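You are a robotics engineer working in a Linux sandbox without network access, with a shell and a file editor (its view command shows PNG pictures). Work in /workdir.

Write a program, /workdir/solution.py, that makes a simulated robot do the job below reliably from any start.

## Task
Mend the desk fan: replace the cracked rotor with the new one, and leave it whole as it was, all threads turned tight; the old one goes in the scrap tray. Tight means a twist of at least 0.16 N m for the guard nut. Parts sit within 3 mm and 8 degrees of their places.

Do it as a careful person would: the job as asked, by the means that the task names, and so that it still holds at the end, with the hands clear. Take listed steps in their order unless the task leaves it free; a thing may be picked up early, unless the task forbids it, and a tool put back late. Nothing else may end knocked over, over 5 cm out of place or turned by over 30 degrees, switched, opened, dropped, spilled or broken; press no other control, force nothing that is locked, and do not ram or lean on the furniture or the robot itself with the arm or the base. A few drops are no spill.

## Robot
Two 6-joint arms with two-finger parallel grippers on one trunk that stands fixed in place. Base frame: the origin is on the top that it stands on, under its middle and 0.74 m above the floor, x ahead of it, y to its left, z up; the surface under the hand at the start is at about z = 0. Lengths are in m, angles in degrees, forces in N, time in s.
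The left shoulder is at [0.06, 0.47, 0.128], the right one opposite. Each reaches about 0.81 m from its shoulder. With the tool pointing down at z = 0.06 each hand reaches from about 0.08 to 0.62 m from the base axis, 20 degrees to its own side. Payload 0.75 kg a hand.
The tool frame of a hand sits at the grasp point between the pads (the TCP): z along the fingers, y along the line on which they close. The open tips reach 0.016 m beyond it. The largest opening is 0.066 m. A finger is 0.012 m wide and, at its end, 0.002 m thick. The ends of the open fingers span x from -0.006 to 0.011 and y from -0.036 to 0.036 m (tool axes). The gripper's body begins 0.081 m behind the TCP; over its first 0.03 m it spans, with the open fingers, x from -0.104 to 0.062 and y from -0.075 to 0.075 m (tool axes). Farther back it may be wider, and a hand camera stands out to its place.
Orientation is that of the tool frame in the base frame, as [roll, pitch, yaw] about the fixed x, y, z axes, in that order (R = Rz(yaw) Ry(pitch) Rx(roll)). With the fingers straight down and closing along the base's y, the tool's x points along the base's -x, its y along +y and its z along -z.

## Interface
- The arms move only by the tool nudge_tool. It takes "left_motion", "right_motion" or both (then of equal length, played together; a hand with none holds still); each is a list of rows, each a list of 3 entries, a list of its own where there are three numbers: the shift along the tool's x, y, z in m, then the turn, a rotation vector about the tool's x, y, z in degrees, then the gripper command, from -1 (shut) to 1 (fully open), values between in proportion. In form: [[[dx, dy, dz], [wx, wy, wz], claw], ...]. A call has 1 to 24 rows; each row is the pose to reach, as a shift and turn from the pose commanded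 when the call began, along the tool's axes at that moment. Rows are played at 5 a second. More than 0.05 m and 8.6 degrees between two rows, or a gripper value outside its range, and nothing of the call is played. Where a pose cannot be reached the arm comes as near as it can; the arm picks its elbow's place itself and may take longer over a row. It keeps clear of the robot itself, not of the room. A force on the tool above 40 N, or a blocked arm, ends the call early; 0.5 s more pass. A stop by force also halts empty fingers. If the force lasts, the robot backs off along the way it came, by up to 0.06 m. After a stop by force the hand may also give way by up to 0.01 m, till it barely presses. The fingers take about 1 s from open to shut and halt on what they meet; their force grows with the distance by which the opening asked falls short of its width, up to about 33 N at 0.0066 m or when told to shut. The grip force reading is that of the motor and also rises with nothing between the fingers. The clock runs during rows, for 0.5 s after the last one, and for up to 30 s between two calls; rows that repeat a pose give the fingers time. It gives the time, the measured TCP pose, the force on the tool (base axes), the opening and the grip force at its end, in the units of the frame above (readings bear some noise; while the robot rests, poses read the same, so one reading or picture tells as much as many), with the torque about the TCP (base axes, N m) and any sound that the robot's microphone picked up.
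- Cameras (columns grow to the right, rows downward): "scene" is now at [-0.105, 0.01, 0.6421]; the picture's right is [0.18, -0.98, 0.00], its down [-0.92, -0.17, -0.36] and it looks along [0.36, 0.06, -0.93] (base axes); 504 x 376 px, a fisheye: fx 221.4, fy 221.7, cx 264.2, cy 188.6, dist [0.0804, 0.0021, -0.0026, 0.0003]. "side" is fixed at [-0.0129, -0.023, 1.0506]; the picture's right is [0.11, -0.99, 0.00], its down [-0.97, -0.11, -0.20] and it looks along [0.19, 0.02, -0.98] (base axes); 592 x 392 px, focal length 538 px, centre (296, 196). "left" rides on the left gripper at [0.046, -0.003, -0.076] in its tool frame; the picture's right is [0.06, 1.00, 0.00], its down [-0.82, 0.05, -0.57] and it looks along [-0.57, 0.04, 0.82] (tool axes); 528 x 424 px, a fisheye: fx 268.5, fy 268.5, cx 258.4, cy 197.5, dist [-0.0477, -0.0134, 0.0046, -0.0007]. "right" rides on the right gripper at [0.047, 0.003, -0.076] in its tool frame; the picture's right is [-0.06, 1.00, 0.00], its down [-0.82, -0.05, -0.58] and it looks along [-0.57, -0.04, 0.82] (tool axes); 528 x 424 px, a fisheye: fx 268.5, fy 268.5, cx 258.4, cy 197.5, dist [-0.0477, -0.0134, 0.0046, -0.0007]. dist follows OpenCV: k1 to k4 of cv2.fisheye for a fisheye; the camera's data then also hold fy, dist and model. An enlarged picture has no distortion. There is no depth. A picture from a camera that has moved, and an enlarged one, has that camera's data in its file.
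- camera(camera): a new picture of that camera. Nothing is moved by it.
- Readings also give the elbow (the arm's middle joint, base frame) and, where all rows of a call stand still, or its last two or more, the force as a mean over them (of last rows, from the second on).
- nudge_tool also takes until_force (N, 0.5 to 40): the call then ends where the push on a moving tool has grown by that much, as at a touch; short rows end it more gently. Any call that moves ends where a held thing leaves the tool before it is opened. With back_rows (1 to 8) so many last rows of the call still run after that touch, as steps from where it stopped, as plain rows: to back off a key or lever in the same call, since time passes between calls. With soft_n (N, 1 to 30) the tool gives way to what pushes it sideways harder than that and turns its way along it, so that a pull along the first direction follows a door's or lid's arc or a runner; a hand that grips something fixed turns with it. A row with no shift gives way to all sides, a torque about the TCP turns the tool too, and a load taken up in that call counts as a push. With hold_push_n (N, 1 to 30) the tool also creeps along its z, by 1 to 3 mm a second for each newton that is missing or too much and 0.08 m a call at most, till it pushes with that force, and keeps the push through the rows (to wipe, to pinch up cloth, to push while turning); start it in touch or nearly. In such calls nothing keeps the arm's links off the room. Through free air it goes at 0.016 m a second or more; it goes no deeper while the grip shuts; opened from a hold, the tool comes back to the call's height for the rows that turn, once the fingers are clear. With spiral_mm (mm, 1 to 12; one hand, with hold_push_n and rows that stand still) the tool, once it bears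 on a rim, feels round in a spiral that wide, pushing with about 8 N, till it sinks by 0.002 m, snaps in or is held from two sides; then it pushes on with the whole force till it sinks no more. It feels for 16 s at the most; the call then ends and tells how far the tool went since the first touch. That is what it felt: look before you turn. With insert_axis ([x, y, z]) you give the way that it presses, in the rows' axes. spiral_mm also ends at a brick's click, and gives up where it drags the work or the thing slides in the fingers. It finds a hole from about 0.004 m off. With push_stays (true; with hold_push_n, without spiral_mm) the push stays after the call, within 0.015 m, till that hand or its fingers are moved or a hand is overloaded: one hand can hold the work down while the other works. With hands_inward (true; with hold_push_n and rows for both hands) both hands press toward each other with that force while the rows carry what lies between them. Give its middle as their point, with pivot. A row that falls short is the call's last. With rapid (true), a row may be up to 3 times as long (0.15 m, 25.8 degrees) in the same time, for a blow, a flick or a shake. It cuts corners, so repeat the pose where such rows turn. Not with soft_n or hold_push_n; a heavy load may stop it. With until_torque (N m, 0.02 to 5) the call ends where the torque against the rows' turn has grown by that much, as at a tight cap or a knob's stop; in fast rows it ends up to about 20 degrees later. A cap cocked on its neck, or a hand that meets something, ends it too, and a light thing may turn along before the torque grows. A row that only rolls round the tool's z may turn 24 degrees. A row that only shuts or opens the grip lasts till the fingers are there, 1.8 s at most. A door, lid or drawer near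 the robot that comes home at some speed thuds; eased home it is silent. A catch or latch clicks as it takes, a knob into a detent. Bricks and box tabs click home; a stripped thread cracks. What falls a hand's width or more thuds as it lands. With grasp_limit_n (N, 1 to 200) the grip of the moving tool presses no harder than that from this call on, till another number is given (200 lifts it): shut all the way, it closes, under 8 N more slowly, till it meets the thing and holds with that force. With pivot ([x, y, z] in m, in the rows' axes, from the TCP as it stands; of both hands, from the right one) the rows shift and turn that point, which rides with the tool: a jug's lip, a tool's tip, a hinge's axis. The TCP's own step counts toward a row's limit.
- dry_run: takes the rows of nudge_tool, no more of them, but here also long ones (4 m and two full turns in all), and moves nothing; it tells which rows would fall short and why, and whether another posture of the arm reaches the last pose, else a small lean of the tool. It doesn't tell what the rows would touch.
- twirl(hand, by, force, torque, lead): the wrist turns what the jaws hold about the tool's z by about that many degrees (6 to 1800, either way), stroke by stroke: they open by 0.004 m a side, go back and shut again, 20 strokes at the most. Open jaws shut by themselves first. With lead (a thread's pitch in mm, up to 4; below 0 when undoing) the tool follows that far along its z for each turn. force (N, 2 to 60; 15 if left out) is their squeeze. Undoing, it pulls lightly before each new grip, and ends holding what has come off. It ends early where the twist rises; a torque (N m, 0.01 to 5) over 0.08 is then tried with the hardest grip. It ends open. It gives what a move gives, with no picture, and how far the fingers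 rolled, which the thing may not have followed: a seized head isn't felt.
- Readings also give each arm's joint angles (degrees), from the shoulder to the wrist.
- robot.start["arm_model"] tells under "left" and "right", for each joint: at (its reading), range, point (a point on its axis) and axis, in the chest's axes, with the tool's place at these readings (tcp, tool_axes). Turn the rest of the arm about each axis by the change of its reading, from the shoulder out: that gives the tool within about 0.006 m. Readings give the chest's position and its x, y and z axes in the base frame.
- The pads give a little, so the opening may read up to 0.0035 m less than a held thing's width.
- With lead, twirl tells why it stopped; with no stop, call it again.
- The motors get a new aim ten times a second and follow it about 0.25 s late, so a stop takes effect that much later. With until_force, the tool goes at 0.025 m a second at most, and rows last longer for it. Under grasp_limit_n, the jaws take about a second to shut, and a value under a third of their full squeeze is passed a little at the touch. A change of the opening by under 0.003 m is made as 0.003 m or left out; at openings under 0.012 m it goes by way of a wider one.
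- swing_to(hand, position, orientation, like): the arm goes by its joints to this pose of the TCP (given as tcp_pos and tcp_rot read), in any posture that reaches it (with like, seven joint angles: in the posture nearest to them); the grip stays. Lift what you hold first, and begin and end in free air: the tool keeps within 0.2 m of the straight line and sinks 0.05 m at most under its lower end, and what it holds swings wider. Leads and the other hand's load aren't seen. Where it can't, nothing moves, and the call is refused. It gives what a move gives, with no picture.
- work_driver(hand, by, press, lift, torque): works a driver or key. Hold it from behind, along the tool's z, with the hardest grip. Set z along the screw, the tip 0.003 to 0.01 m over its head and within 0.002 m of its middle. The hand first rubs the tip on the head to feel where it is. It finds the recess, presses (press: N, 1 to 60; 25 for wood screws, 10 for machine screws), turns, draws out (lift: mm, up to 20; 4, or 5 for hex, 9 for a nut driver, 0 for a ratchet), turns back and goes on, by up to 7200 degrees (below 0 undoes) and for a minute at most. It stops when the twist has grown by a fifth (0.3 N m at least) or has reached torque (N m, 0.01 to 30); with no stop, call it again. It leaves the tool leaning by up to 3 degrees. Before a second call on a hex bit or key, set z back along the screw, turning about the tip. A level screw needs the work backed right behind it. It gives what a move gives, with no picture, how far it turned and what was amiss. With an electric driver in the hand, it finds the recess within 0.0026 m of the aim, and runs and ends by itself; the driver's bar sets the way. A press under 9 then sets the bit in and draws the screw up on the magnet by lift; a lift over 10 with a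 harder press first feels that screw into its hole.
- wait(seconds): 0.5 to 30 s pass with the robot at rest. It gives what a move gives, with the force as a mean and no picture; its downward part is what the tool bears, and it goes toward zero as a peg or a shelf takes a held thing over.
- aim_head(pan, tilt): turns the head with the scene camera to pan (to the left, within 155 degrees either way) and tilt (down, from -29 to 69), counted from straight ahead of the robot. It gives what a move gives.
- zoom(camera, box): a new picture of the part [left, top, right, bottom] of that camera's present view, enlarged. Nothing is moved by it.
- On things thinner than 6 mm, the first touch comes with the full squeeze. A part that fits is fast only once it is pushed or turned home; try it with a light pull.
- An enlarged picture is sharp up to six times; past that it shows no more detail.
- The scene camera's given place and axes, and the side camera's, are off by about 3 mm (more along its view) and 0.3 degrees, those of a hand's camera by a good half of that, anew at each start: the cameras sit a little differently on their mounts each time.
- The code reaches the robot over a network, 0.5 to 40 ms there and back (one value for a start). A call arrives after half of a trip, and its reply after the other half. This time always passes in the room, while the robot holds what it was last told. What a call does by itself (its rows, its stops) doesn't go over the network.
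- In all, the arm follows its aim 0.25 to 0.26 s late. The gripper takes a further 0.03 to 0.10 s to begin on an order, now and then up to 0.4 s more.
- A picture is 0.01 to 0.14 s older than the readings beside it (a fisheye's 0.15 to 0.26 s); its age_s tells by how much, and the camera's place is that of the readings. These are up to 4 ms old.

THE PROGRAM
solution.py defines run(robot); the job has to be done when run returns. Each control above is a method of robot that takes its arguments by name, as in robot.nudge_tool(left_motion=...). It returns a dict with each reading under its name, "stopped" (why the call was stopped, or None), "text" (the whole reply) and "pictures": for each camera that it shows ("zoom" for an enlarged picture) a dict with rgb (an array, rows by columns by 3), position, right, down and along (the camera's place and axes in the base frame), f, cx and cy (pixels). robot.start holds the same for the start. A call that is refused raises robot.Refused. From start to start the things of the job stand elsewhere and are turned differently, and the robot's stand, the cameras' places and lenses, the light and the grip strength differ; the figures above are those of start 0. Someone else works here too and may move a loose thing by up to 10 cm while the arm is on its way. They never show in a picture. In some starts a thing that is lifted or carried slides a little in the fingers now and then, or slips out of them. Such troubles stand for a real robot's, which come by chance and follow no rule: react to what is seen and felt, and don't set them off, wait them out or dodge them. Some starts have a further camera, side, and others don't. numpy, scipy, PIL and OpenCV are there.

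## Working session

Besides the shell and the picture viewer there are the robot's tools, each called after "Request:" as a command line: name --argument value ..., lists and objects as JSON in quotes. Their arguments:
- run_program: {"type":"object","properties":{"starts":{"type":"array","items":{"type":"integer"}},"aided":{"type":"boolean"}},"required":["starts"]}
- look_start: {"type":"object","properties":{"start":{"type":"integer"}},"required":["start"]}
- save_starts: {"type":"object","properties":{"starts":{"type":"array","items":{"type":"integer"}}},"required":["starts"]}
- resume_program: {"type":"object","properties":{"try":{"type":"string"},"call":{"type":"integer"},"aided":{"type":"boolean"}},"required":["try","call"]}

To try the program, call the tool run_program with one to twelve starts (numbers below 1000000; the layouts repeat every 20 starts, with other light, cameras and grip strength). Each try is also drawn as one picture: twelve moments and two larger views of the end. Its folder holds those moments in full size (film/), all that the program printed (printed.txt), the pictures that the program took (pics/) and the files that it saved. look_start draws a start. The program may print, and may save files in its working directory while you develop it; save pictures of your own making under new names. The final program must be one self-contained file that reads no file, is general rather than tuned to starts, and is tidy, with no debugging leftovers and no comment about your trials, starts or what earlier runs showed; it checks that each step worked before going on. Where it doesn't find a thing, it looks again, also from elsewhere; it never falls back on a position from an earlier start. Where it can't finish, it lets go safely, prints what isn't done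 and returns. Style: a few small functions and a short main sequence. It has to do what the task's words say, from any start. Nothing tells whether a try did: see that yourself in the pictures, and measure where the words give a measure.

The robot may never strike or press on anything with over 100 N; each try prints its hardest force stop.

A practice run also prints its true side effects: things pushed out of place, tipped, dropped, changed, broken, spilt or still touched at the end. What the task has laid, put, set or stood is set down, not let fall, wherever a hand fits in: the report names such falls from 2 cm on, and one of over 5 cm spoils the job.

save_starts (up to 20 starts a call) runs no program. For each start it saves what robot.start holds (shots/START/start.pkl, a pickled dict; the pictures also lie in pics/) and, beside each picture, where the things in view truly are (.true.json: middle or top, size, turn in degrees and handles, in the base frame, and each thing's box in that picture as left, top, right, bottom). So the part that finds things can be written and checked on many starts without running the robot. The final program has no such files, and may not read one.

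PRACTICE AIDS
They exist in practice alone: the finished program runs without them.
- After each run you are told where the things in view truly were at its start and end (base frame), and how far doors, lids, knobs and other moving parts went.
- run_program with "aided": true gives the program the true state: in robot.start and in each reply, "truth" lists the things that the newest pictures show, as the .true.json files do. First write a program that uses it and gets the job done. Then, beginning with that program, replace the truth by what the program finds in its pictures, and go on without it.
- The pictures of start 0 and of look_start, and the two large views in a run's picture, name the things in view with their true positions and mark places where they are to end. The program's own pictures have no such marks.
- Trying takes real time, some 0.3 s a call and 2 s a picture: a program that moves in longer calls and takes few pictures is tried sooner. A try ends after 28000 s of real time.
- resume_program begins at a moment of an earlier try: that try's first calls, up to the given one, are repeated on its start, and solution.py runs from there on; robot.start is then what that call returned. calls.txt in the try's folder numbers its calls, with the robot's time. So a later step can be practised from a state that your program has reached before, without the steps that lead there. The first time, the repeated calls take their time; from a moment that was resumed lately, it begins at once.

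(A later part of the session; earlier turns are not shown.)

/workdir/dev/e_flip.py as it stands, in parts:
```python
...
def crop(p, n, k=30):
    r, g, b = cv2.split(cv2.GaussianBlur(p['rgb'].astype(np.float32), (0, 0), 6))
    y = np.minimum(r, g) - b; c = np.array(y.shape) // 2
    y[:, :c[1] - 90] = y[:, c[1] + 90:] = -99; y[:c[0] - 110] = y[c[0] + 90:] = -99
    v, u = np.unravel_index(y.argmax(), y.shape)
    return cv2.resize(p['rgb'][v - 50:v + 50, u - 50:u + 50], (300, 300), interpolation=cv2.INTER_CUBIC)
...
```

View /workdir/runs/072_start1302/film.png

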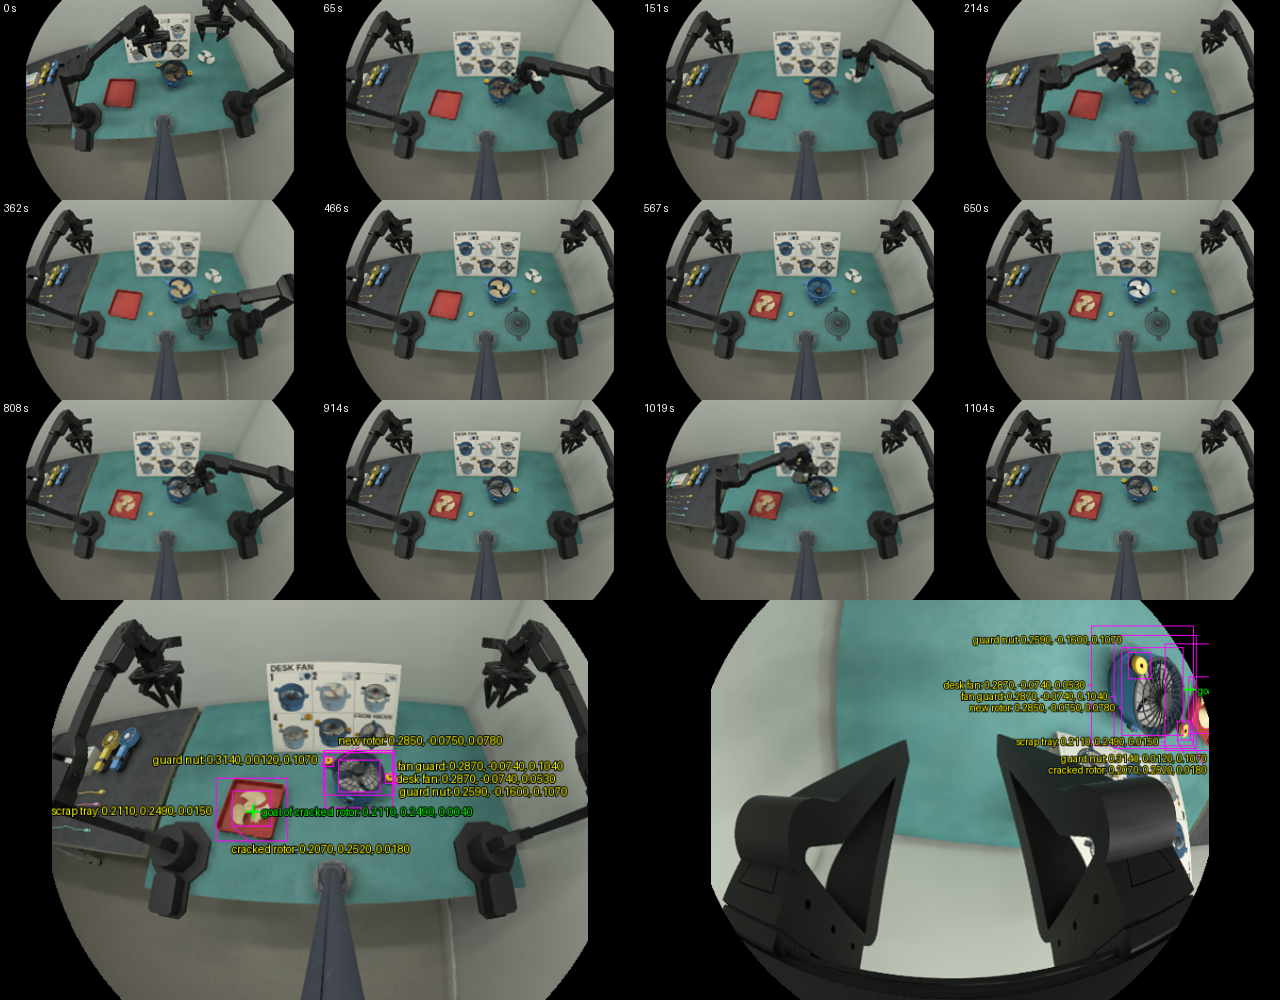

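```bash
cd /workdir; ls runs/072_start1302; sed -n 300,335p runs/072_start1302/calls.txt | cut -c1-200
```

```text
calls.txt
film
film.png
pics
printed.txt
solution.py
300 436.4 s nudge_tool
301 437.3 s nudge_tool
302 438.2 s nudge_tool
303 439.7 s nudge_tool
304 440.6 s nudge_tool
305 441.8 s nudge_tool
306 442.7 s nudge_tool
307 443.6 s nudge_tool
308 445.1 s nudge_tool
309 450.5 s nudge_tool
310 452.4 s nudge_tool
311 453.1 s swing_to
312 458.5 s nudge_tool
313 463.0 s nudge_tool
314 463.7 s swing_to
315 464.4 s swing_to
316 465.2 s swing_to
317 466.2 s aim_head
318 466.2 s camera
319 466.3 s zoom
320 469.2 s aim_head
321 469.2 s camera
322 469.3 s zoom
323 471.3 s nudge_tool
324 476.6 s nudge_tool
325 480.9 s nudge_tool
326 481.0 s camera
327 483.8 s nudge_tool
328 485.9 s nudge_tool
329 485.9 s camera
330 487.5 s nudge_tool
331 489.6 s nudge_tool
332 491.7 s nudge_tool
333 492.9 s nudge_tool
334 494.0 s nudge_tool
335 499.3 s nudge_tool
```

Request:
run_program --starts '[2110,2211,2312,2413,2514,2615,2716,2817,2918,3019]'

```text
start 2110: the program ran to its end; ended at 1134 s after 743 calls; force stops 0; side effects: none; picture: runs/073_start2110/film.png
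truly, at the start (base frame, m): desk fan middle [0.324, 0.072, 0.053], turned -89.0 degrees; fan guard middle [0.324, 0.072, 0.104], turned -89.0 degrees; new rotor middle [0.262, -0.215, 0.014], turned -103.0 degrees; guard nut middle [0.323, 0.162, 0.106], turned -89.0 degrees; guard nut middle [0.326, -0.018, 0.106], turned -89.0 degrees; cracked rotor middle [0.323, 0.07, 0.078], turned -89.0 degrees; scrap tray top [0.272, 0.305, 0.004], turned -85.0 degrees; scrap tray middle [0.272, 0.305, 0.015], turned -85.0 degrees; leaflet middle [0.554, 0.089, 0.133], turned -87.0 degrees
truly, at the end (base frame, m): desk fan middle [0.34, 0.06, 0.053], turned -85.0 degrees; fan guard middle [0.34, 0.06, 0.104], turned -84.0 degrees; new rotor middle [0.339, 0.059, 0.078], turned -94.0 degrees; guard nut middle [0.332, 0.15, 0.107], turned 57.0 degrees; guard nut middle [0.348, -0.029, 0.106], turned 2.0 degrees; cracked rotor middle [0.269, 0.306, 0.018], turned -121.0 degrees; scrap tray top [0.272, 0.305, 0.004], turned -85.0 degrees; scrap tray middle [0.272, 0.305, 0.015], turned -85.0 degrees; leaflet middle [0.554, 0.089, 0.133], turned -87.0 degrees
The fan is mended.

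start 2211: the program ran to its end; ended at 1093 s after 714 calls; force stops 0; side effects: none; picture: runs/073_start2211/film.png
truly, at the start (base frame, m): desk fan middle [0.236, -0.013, 0.053], turned -46.0 degrees; fan guard middle [0.236, -0.013, 0.104], turned -46.0 degrees; new rotor middle [0.419, -0.299, 0.014], turned -150.0 degrees; guard nut middle [0.173, 0.052, 0.106], turned -46.0 degrees; guard nut middle [0.298, -0.078, 0.106], turned -46.0 degrees; cracked rotor middle [0.236, -0.015, 0.078], turned -46.0 degrees; scrap tray top [0.163, 0.232, 0.004], turned -88.0 degrees; leaflet middle [0.535, 0.104, 0.133], turned -97.0 degrees; scrap tray middle [0.163, 0.232, 0.015], turned -88.0 degrees
truly, at the end (base frame, m): desk fan middle [0.227, -0.01, 0.053], turned -34.0 degrees; fan guard middle [0.227, -0.009, 0.104], turned -34.0 degrees; new rotor middle [0.225, -0.012, 0.078], turned -97.0 degrees; guard nut middle [0.152, 0.04, 0.107], turned 97.0 degrees; guard nut middle [0.302, -0.06, 0.107], turned 49.0 degrees; cracked rotor middle [0.169, 0.235, 0.018], turned -153.0 degrees; scrap tray top [0.164, 0.231, 0.004], turned -88.0 degrees; scrap tray middle [0.164, 0.231, 0.015], turned -88.0 degrees; leaflet middle [0.535, 0.104, 0.133], turned -97.0 degrees
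The fan is mended.

start 2312: the program ran to its end; ended at 1085 s after 736 calls; force stops 0; side effects: none; picture: runs/073_start2312/film.png
truly, at the start (base frame, m): desk fan middle [0.282, -0.047, 0.053], turned -74.0 degrees; fan guard middle [0.282, -0.047, 0.104], turned -74.0 degrees; new rotor middle [0.276, -0.275, 0.014], turned 128.0 degrees; guard nut middle [0.257, 0.04, 0.106], turned -74.0 degrees; guard nut middle [0.307, -0.133, 0.106], turned -74.0 degrees; cracked rotor middle [0.281, -0.049, 0.078], turned -74.0 degrees; scrap tray top [0.193, 0.225, 0.004], turned -80.0 degrees; leaflet middle [0.52, 0.004, 0.133], turned -91.0 degrees; scrap tray middle [0.193, 0.225, 0.015], turned -80.0 degrees
truly, at the end (base frame, m): desk fan middle [0.283, -0.038, 0.053], turned -64.0 degrees; fan guard middle [0.282, -0.037, 0.104], turned -65.0 degrees; new rotor middle [0.282, -0.035, 0.078], turned 151.0 degrees; guard nut middle [0.243, 0.044, 0.107], turned 69.0 degrees; guard nut middle [0.322, -0.119, 0.107], turned 75.0 degrees; cracked rotor middle [0.191, 0.228, 0.018], turned -106.0 degrees; scrap tray top [0.193, 0.225, 0.004], turned -80.0 degrees; scrap tray middle [0.193, 0.225, 0.015], turned -80.0 degrees
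Trouble in fitting the guard: stopped in row 6 (right hand): the held thing left the tool; the commanded pose is now the measured one
The fan is mended.

start 2413: the program ran to its end; ended at 1087 s after 721 calls; force stops 0; side effects: none; picture: runs/073_start2413/film.png
truly, at the start (base frame, m): desk fan middle [0.315, -0.054, 0.053], turned -105.0 degrees; fan guard middle [0.315, -0.054, 0.104], turned -105.0 degrees; new rotor middle [0.146, -0.257, 0.014], turned -1.0 degrees; guard nut middle [0.338, 0.033, 0.106], turned -105.0 degrees; guard nut middle [0.292, -0.141, 0.106], turned -105.0 degrees; cracked rotor middle [0.313, -0.056, 0.078], turned -105.0 degrees; scrap tray top [0.29, 0.213, 0.004], turned -99.0 degrees; scrap tray middle [0.29, 0.213, 0.015], turned -99.0 degrees; leaflet middle [0.562, -0.047, 0.133], turned -90.0 degrees
truly, at the end (base frame, m): desk fan middle [0.325, -0.047, 0.053], turned -105.0 degrees; fan guard middle [0.325, -0.047, 0.104], turned -105.0 degrees; new rotor middle [0.327, -0.048, 0.078], turned -3.0 degrees; guard nut middle [0.349, 0.04, 0.107], turned 57.0 degrees; guard nut middle [0.302, -0.134, 0.107], turned 39.0 degrees; cracked rotor middle [0.289, 0.211, 0.018], turned -44.0 degrees; scrap tray top [0.29, 0.213, 0.004], turned -99.0 degrees; scrap tray middle [0.29, 0.213, 0.015], turned -99.0 degrees
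Trouble in fitting the new rotor: the new rotor is not where it was
The fan is mended.

start 2514: the program ran to its end; ended at 1131 s after 734 calls; force stops 0; side effects: none; picture: runs/073_start2514/film.png
truly, at the start (base frame, m): desk fan middle [0.367, 0.022, 0.053], turned -110.0 degrees; fan guard middle [0.367, 0.022, 0.104], turned -110.0 degrees; new rotor middle [0.346, -0.275, 0.014], turned -13.0 degrees; guard nut middle [0.398, 0.106, 0.106], turned -110.0 degrees; guard nut middle [0.337, -0.063, 0.106], turned -110.0 degrees; cracked rotor middle [0.365, 0.02, 0.078], turned -110.0 degrees; scrap tray top [0.347, 0.262, 0.004], turned -91.0 degrees; scrap tray middle [0.347, 0.262, 0.015], turned -91.0 degrees; leaflet middle [0.622, 0.042, 0.133], turned -90.0 degrees
truly, at the end (base frame, m): desk fan middle [0.359, 0.038, 0.053], turned -106.0 degrees; fan guard middle [0.36, 0.037, 0.104], turned -106.0 degrees; new rotor middle [0.361, 0.037, 0.078], turned 13.0 degrees; guard nut middle [0.383, 0.125, 0.107], turned 40.0 degrees; guard nut middle [0.335, -0.049, 0.107], turned -16.0 degrees; cracked rotor middle [0.349, 0.259, 0.018], turned -34.0 degrees; scrap tray top [0.347, 0.262, 0.004], turned -91.0 degrees; scrap tray middle [0.347, 0.262, 0.015], turned -91.0 degrees
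The fan is mended.

start 2615: the program ran to its end; ended at 1100 s after 726 calls; force stops 0; side effects: none; picture: runs/073_start2615/film.png
truly, at the start (base frame, m): desk fan middle [0.303, -0.092, 0.053], turned -102.0 degrees; fan guard middle [0.303, -0.092, 0.104], turned -102.0 degrees; new rotor middle [0.198, -0.312, 0.014], turned -120.0 degrees; guard nut middle [0.322, -0.004, 0.106], turned -102.0 degrees; guard nut middle [0.284, -0.18, 0.106], turned -102.0 degrees; cracked rotor middle [0.301, -0.094, 0.078], turned -102.0 degrees; scrap tray top [0.211, 0.193, 0.004], turned -122.0 degrees; scrap tray middle [0.211, 0.193, 0.015], turned -122.0 degrees; leaflet middle [0.572, -0.091, 0.133], turned -82.0 degrees
truly, at the end (base frame, m): desk fan middle [0.31, -0.078, 0.053], turned -96.0 degrees; fan guard middle [0.309, -0.078, 0.104], turned -96.0 degrees; new rotor middle [0.307, -0.079, 0.078], turned -112.0 degrees; guard nut middle [0.319, 0.012, 0.107], turned 49.0 degrees; guard nut middle [0.3, -0.167, 0.107], turned 43.0 degrees; cracked rotor middle [0.208, 0.189, 0.018], turned -52.0 degrees; scrap tray top [0.211, 0.192, 0.004], turned -122.0 degrees; scrap tray middle [0.211, 0.192, 0.015], turned -122.0 degrees; leaflet middle [0.572, -0.091, 0.133], turned -82.0 degrees
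The fan is mended.

start 2716: the program ran to its end; ended at 1184 s after 785 calls; force stops 0; side effects: none; picture: runs/073_start2716/film.png
truly, at the start (base frame, m): desk fan middle [0.345, 0.054, 0.053], turned -59.0 degrees; fan guard middle [0.345, 0.054, 0.104], turned -59.0 degrees; new rotor middle [0.367, -0.19, 0.014], turned -82.0 degrees; guard nut middle [0.298, 0.131, 0.106], turned -59.0 degrees; guard nut middle [0.391, -0.023, 0.106], turned -59.0 degrees; cracked rotor middle [0.344, 0.052, 0.078], turned -59.0 degrees; scrap tray top [0.32, 0.318, 0.004], turned -80.0 degrees; scrap tray middle [0.32, 0.318, 0.015], turned -80.0 degrees; leaflet middle [0.614, 0.083, 0.133], turned -87.0 degrees
truly, at the end (base frame, m): desk fan middle [0.34, 0.045, 0.053], turned -65.0 degrees; fan guard middle [0.34, 0.046, 0.104], turned -65.0 degrees; new rotor middle [0.339, 0.043, 0.078], turned -79.0 degrees; guard nut middle [0.302, 0.127, 0.107], turned 91.0 degrees; guard nut middle [0.377, -0.037, 0.107], turned 39.0 degrees; cracked rotor middle [0.321, 0.316, 0.018], turned -69.0 degrees; scrap tray top [0.321, 0.318, 0.004], turned -80.0 degrees; scrap tray middle [0.321, 0.318, 0.015], turned -80.0 degrees
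Trouble in fitting the new rotor: the new rotor is not where it was
The fan is mended.

start 2817: the program ran to its end; ended at 1066 s after 710 calls; force stops 0; side effects: none; picture: runs/073_start2817/film.png
truly, at the start (base frame, m): desk fan middle [0.318, -0.048, 0.053], turned -87.0 degrees; fan guard middle [0.318, -0.048, 0.104], turned -87.0 degrees; new rotor middle [0.217, -0.305, 0.014], turned 129.0 degrees; guard nut middle [0.314, 0.042, 0.106], turned -87.0 degrees; guard nut middle [0.322, -0.138, 0.106], turned -87.0 degrees; cracked rotor middle [0.317, -0.05, 0.078], turned -87.0 degrees; scrap tray top [0.162, 0.221, 0.004], turned -120.0 degrees; scrap tray middle [0.162, 0.221, 0.015], turned -120.0 degrees; leaflet middle [0.563, -0.071, 0.133], turned -88.0 degrees
truly, at the end (base frame, m): desk fan middle [0.328, -0.047, 0.053], turned -84.0 degrees; fan guard middle [0.328, -0.046, 0.104], turned -84.0 degrees; new rotor middle [0.328, -0.044, 0.078], turned 138.0 degrees; guard nut middle [0.319, 0.043, 0.107], turned 52.0 degrees; guard nut middle [0.337, -0.136, 0.107], turned 61.0 degrees; cracked rotor middle [0.162, 0.217, 0.018], turned -152.0 degrees; scrap tray top [0.162, 0.221, 0.004], turned -120.0 degrees; scrap tray middle [0.162, 0.221, 0.015], turned -120.0 degrees
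The fan is mended.

start 2918: the program ran to its end; ended at 1106 s after 733 calls; force stops 0; side effects: none; picture: runs/073_start2918/film.png
truly, at the start (base frame, m): desk fan middle [0.28, -0.03, 0.053], turned -104.0 degrees; fan guard middle [0.28, -0.03, 0.104], turned -104.0 degrees; new rotor middle [0.323, -0.251, 0.014], turned 170.0 degrees; guard nut middle [0.301, 0.058, 0.106], turned -104.0 degrees; guard nut middle [0.259, -0.117, 0.106], turned -104.0 degrees; cracked rotor middle [0.278, -0.031, 0.078], turned -104.0 degrees; scrap tray top [0.148, 0.232, 0.004], turned -117.0 degrees; leaflet middle [0.546, -0.013, 0.133], turned -87.0 degrees; scrap tray middle [0.148, 0.232, 0.015], turned -117.0 degrees
truly, at the end (base frame, m): desk fan middle [0.286, -0.025, 0.053], turned -98.0 degrees; fan guard middle [0.286, -0.024, 0.104], turned -98.0 degrees; new rotor middle [0.284, -0.024, 0.078], turned -162.0 degrees; guard nut middle [0.299, 0.064, 0.107], turned 62.0 degrees; guard nut middle [0.273, -0.114, 0.107], turned 49.0 degrees; cracked rotor middle [0.146, 0.227, 0.018], turned -155.0 degrees; scrap tray top [0.148, 0.232, 0.004], turned -117.0 degrees; scrap tray middle [0.148, 0.232, 0.015], turned -117.0 degrees
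Trouble in fitting the guard: the guard is not where it was
The fan is mended.

start 3019: the program ran to its end; ended at 1146 s after 761 calls; force stops 0; side effects: none; picture: runs/073_start3019/film.png
truly, at the start (base frame, m): desk fan middle [0.203, -0.065, 0.053], turned -51.0 degrees; fan guard middle [0.203, -0.065, 0.104], turned -51.0 degrees; new rotor middle [0.396, -0.297, 0.014], turned 161.0 degrees; guard nut middle [0.147, 0.005, 0.106], turned -51.0 degrees; guard nut middle [0.259, -0.135, 0.106], turned -51.0 degrees; cracked rotor middle [0.203, -0.068, 0.078], turned -51.0 degrees; scrap tray top [0.279, 0.252, 0.004], turned -107.0 degrees; scrap tray middle [0.279, 0.252, 0.015], turned -107.0 degrees; leaflet middle [0.6, -0.002, 0.133], turned -90.0 degrees
truly, at the end (base frame, m): desk fan middle [0.2, -0.066, 0.053], turned -50.0 degrees; fan guard middle [0.199, -0.065, 0.104], turned -51.0 degrees; new rotor middle [0.197, -0.065, 0.078], turned -158.0 degrees; guard nut middle [0.142, 0.003, 0.107], turned -53.0 degrees; guard nut middle [0.257, -0.135, 0.107], turned 85.0 degrees; cracked rotor middle [0.279, 0.257, 0.018], turned -89.0 degrees; scrap tray top [0.28, 0.252, 0.004], turned -107.0 degrees; scrap tray middle [0.28, 0.252, 0.015], turned -107.0 degrees
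Trouble in doing up the left nut: the nut is not where it was
The fan is mended.
```

```bash
cd /workdir; cmp solution.py bak/final072.py && cmp solution.py runs/073_start2312/solution.py && cmp solution.py runs/072_start1100/solution.py && echo same; grep -n -i -E "#DEV|log\(|watch|DEBUG|open\(|pickle|truth" solution.py; grep -H Trouble runs/07[23]*/printed.txt | cut -c1-150; ls runs/073_start2312/film; ls runs/073_start2312/pics | grep -v json | tr '\n' ' '
```

```text
same
runs/072_start1201/printed.txt:Trouble in fitting the guard: the guard is not where it was
runs/072_start1302/printed.txt:Trouble in scrapping the cracked rotor: stopped in row 2 (left hand): the force on the tool passed its limit at 40 N (t
runs/072_start1504/printed.txt:Trouble in fitting the new rotor: the new rotor is not where it was
runs/073_start2312/printed.txt:Trouble in fitting the guard: stopped in row 6 (right hand): the held thing left the tool; the commanded pose is now th
runs/073_start2413/printed.txt:Trouble in fitting the new rotor: the new rotor is not where it was
runs/073_start2716/printed.txt:Trouble in fitting the new rotor: the new rotor is not where it was
runs/073_start2918/printed.txt:Trouble in fitting the guard: the guard is not where it was
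runs/073_start3019/printed.txt:Trouble in doing up the left nut: the nut is not where it was
00_0s.png
01_66s.png
02_121s.png
03_225s.png
04_347s.png
05_459s.png
06_503s.png
07_617s.png
08_697s.png
09_897s.png
10_999s.png
11_1085s.png
000_left.png 000_right.png 000_scene.png 000_side.png 008_scene.png 009_zoom.png 011_scene.png 015_right.png 017_right.png 018_right.png 027_right.png 042_right.png 057_right.png 070_right.png 082_right.png 094_right.png 107_right.png 115_right.png 119_right.png 140_scene.png 141_zoom.png 142_zoom.png 146_scene.png 147_zoom.png 149_scene.png 153_left.png 156_left.png 157_left.png 164_left.png 176_left.png 187_left.png 198_left.png 209_left.png 220_left.png 231_left.png 239_left.png 242_left.png 260_scene.png 261_zoom.png 265_scene.png 266_zoom.png 268_scene.png 269_zoom.png 271_scene.png 275_right.png 278_right.png 285_right.png 287_right.png 307_scene.png 308_zoom.png 309_zoom.png 310_zoom.png 314_scene.png 315_zoom.png 317_scene.png 318_zoom.png 322_right.png 324_right.png 332_left.png 334_left.png 335_left.png 356_left.png 358_left.png 361_left.png 379_scene.png 380_zoom.png 382_scene.png 383_zoom.png 387_scene.png 388_zoom.png 390_scene.png 391_zoom.png 392_zoom.png 393_zoom.png 394_zoom.png 397_right.png 399_right.png 402_right.png 404_right.png 409_right.png 412_right.png 416_right.png 418_right.png 434_right.png 435_right.png 450_scene.png 451_zoom.png 453_scene.png 454_zoom.png 455_zoom.png 456_zoom.png 460_right.png 462_right.png 465_right.png 468_right.png 473_right.png 488_scene.png 489_zoom.png 491_scene.png 492_zoom.png 493_zoom.png 494_zoom.png 498_right.png 501_right.png 504_right.png 507_right.png 512_right.png 515_right.png 518_right.png 525_right.png 533_right.png 539_scene.png 540_zoom.png 542_scene.png 543_zoom.png 546_right.png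 548_right.png 553_right.png 556_right.png 558_right.png 562_right.png 563_right.png 566_right.png 576_right.png 577_right.png 586_right.png 597_right.png 606_right.png 616_right.png 625_right.png 635_right.png 645_right.png 663_scene.png 664_zoom.png 666_scene.png 667_zoom.png 668_zoom.png 669_zoom.png 673_left.png 675_left.png 680_left.png 683_left.png 687_left.png 692_left.png 693_left.png 695_left.png 703_left.png 704_left.png 713_left.png 722_left.png 732_left.png 741_left.png 750_left.png 759_left.png 769_left.png 785_scene.png 786_zoom.png 
```

View /workdir/runs/073_start2312/film.png

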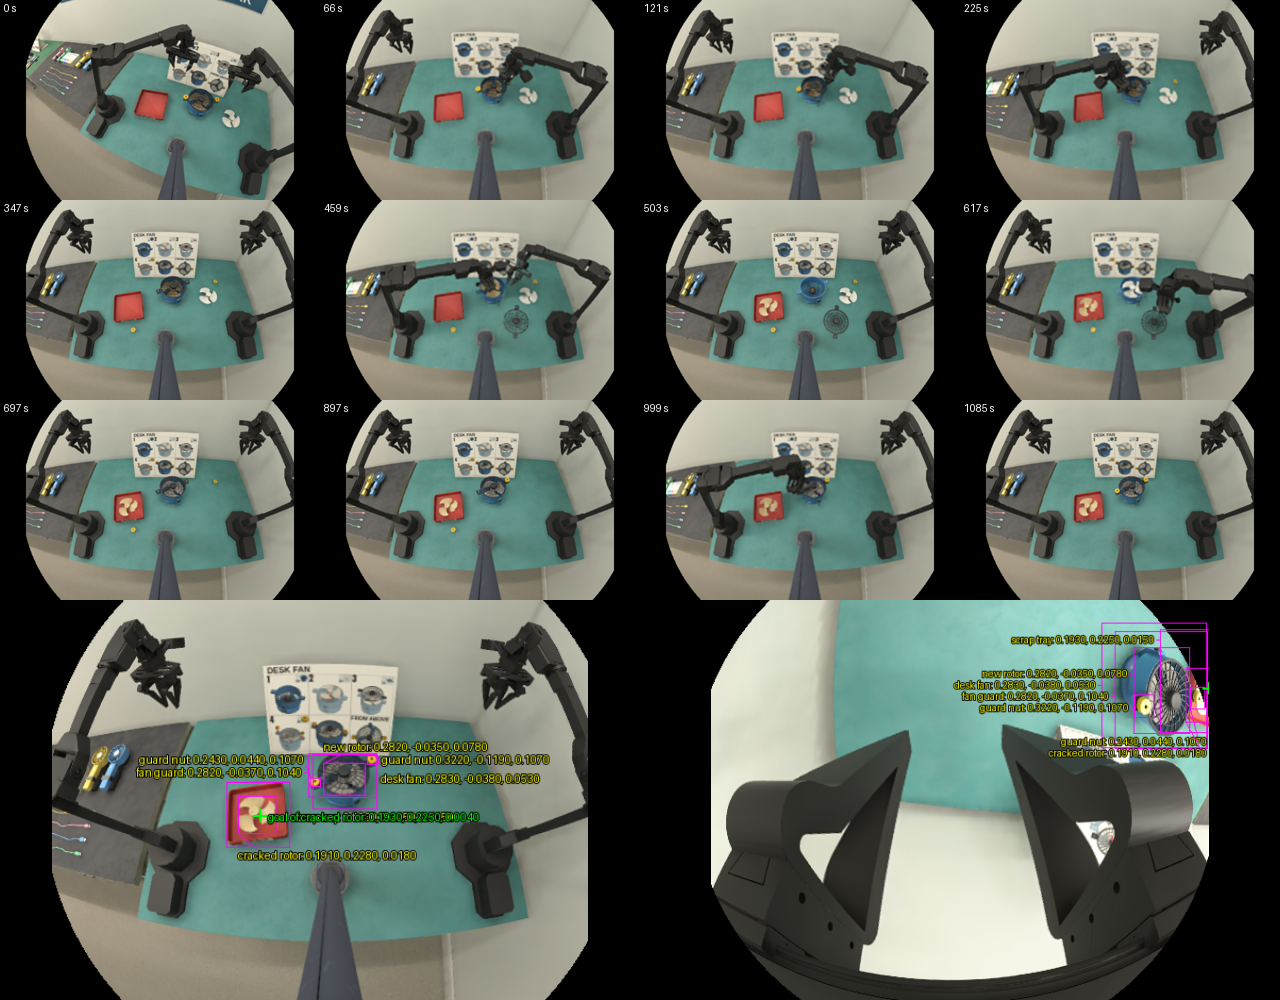

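```bash
cd /workdir; python3 - <<'EOF'
import glob, re
for r in ['072_start1201','072_start1504','073_start2312','073_start2413','073_start2716','073_start2918','073_start3019']:
    names=sorted(f.split('/')[-1][:-4] for f in glob.glob(f'runs/{r}/pics/*.png') if 'zoom' not in f)
    print(r, ' '.join(n.replace('_scene','S').replace('_right','r').replace('_left','l') for n in names if int(n[:3])>365))
EOF
```

```text
072_start1201 368l 371l 373l 392S 395S 400S 403S 408r 411r 414r 417r 423r 425r 429r 431r 445r 446r 462S 465S 474l 477l 480l 483l 496S 499S 508l 511l 514l 517l 522l 525l 528l 534l 542l 548S 551S 556r 559r 564r 567r 569r 575r 576r 580r 585r 586r 595r 606r 616r 625r 635r 644r 655r 673S 676S 682l 684l 690l 693l 695l 699l 700l 703l 708l 709l 719l 729l 739l 749l 758l 767l 777l 793S
072_start1504 366l 386S 389S 394S 397S 403r 405r 408r 410r 422S 425S 431r 433r 436r 438r 443r 445r 449r 455r 471r 472r 487S 490S 497r 499r 502r 506r 511r 514r 517r 529r 537r 543S 546S 550r 553r 558r 560r 563r 568r 569r 572r 580r 581r 590r 601r 610r 619r 629r 639r 648r 666S 669S 676l 679l 684l 686l 689l 694l 695l 698l 704l 705l 715l 724l 732l 742l 754l 763l 773l 788S
073_start2312 379S 382S 387S 390S 397r 399r 402r 404r 409r 412r 416r 418r 434r 435r 450S 453S 460r 462r 465r 468r 473r 488S 491S 498r 501r 504r 507r 512r 515r 518r 525r 533r 539S 542S 546r 548r 553r 556r 558r 562r 563r 566r 576r 577r 586r 597r 606r 616r 625r 635r 645r 663S 666S 673l 675l 680l 683l 687l 692l 693l 695l 703l 704l 713l 722l 732l 741l 750l 759l 769l 785S
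073_start2413 379S 382S 387S 390S 396r 399r 402r 405r 418S 421S 427r 430r 433r 436r 442r 444r 448r 450r 462r 463r 479S 482S 488r 490r 494r 498r 504r 507r 510r 516r 524r 531S 534S 539r 542r 547r 550r 553r 558r 559r 562r 569r 570r 579r 589r 599r 609r 618r 627r 637r 654S 657S 663l 665l 670l 672l 675l 680l 681l 684l 689l 690l 700l 710l 718l 728l 738l 746l 756l 773S
073_start2716 384l 387l 388l 408S 411S 416S 419S 424r 426r 429r 432r 445S 448S 453r 457r 460r 464r 470r 472r 475r 477r 486r 487r 505S 508S 514l 519l 522l 525l 531l 533l 536l 544l 552l 558S 561S 566l 568l 585S 590r 593r 599r 601r 604r 608r 609r 613r 619r 620r 629r 640r 650r 658r 668r 678r 687r 707S 710S 716l 719l 726l 729l 732l 736l 737l 740l 746l 747l 757l 766l 775l 784l 794l 804l 818l 836S
073_start2918 379S 382S 387S 390S 395r 399r 402r 405r 411r 413r 417r 420r 430r 431r 446S 449S 455r 457r 460r 463r 476S 479S 486r 488r 491r 495r 502r 504r 507r 519r 527r 534S 537S 541r 545r 550r 553r 556r 560r 561r 565r 573r 574r 583r 594r 603r 612r 622r 631r 643r 662S 665S 671l 673l 678l 680l 682l 686l 687l 690l 696l 697l 707l 716l 727l 736l 746l 759l 769l 785S
073_start3019 383S 386S 391S 394S 399r 401r 404r 407r 413r 416r 418r 420r 429r 430r 446S 449S 455r 457r 461r 463r 470r 473r 478r 485r 492r 499S 502S 507r 510r 516r 518r 520r 525r 526r 531r 537r 538r 547r 558r 567r 577r 586r 595r 606r 621S 624S 631l 634l 647S 650S 654S 658l 660l 666l 669l 691S 698l 700l 705l 708l 710l 715l 716l 719l 725l 726l 736l 744l 754l 763l 777l 786l 795l 813S
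```

```bash
cd /workdir; python3 - <<'EOF'
from PIL import Image, ImageDraw
pairs=[('073_start2312',453,491),('072_start1201',465,499),('073_start2918',449,479),('073_start3019',624,650),('072_start1504',397,425),('073_start2413',390,421),('073_start2716',419,448)]
w,h=390,300
W=Image.new('RGB',(4*w,4*h)); k=0
for r,a,b in pairs:
    for n in (a,b):
        im=Image.open(f'runs/{r}/pics/{n:03d}_scene.png').convert('RGB')
        cx=im.width//2
        im=im.crop((cx-150,45,cx+162,285)).resize((w,h),Image.LANCZOS)
        ImageDraw.Draw(im).text((4,4),f'{r[4:]} call {n}',fill=(255,0,255))
        W.paste(im,(w*(k%4),h*(k//4))); k+=1
W.save('/tmp/m2.png')
EOF
```

```text
(no output)
```

View /tmp/m2.png

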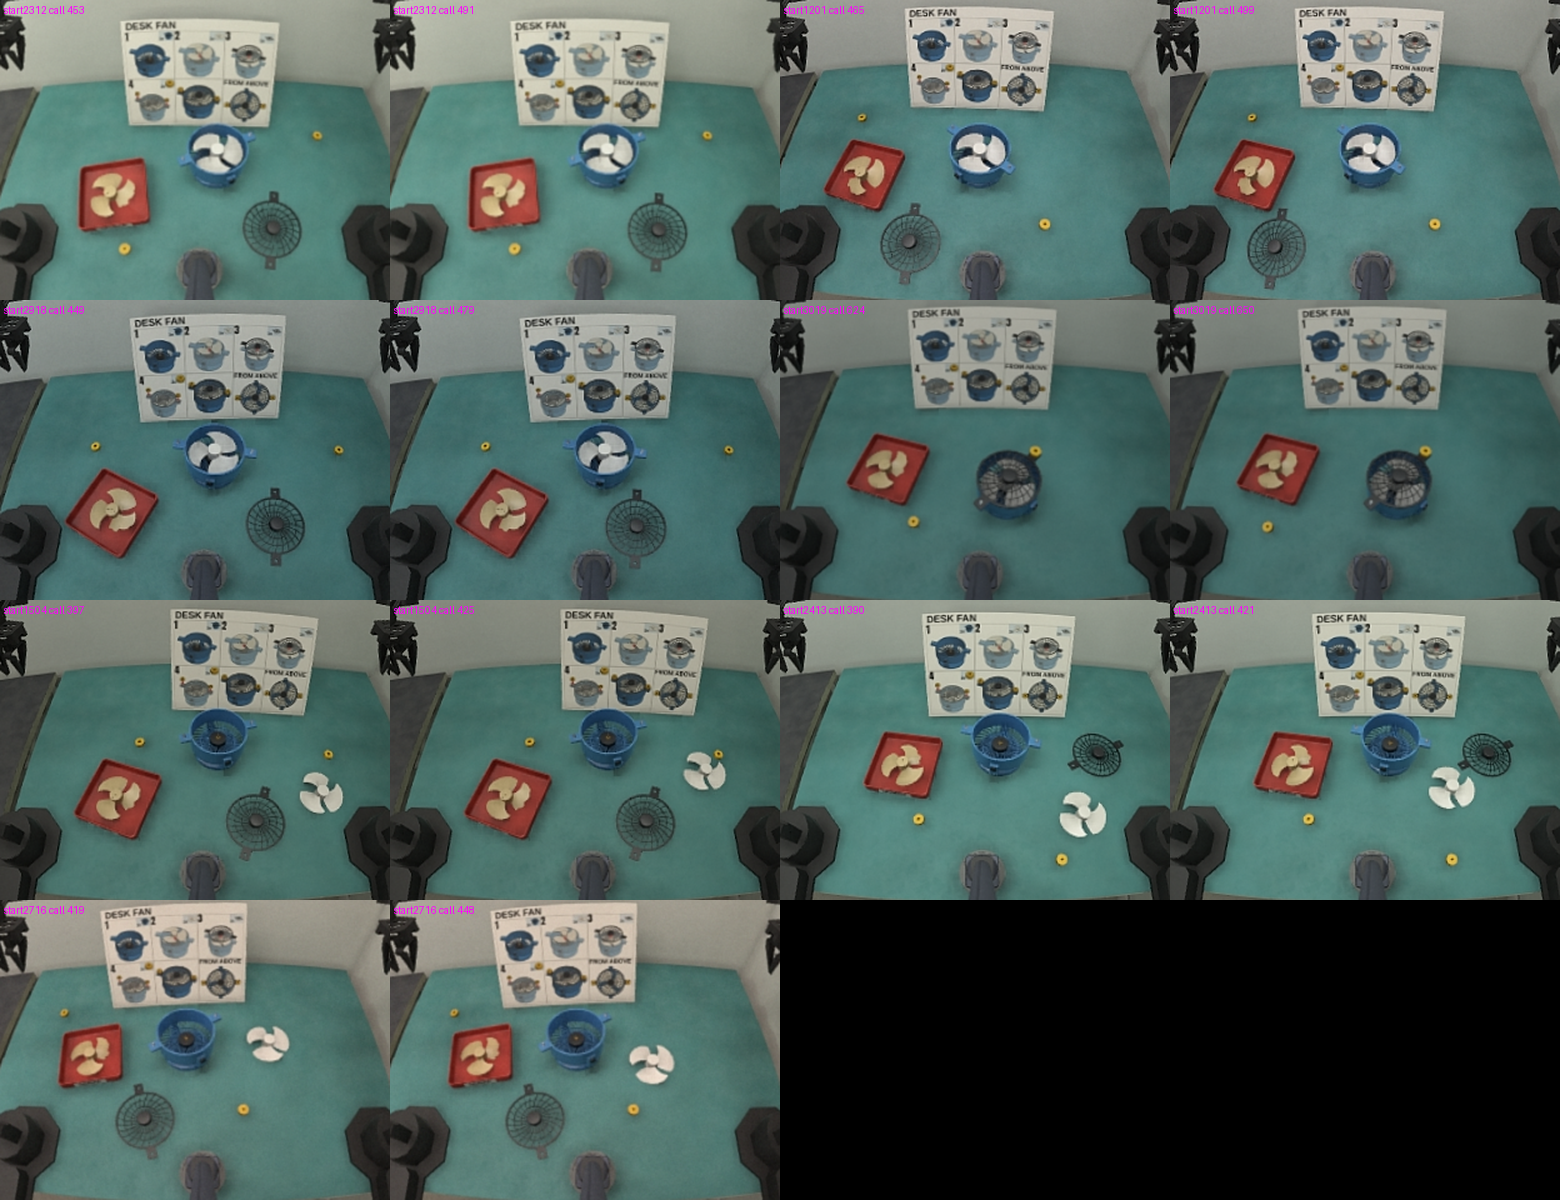

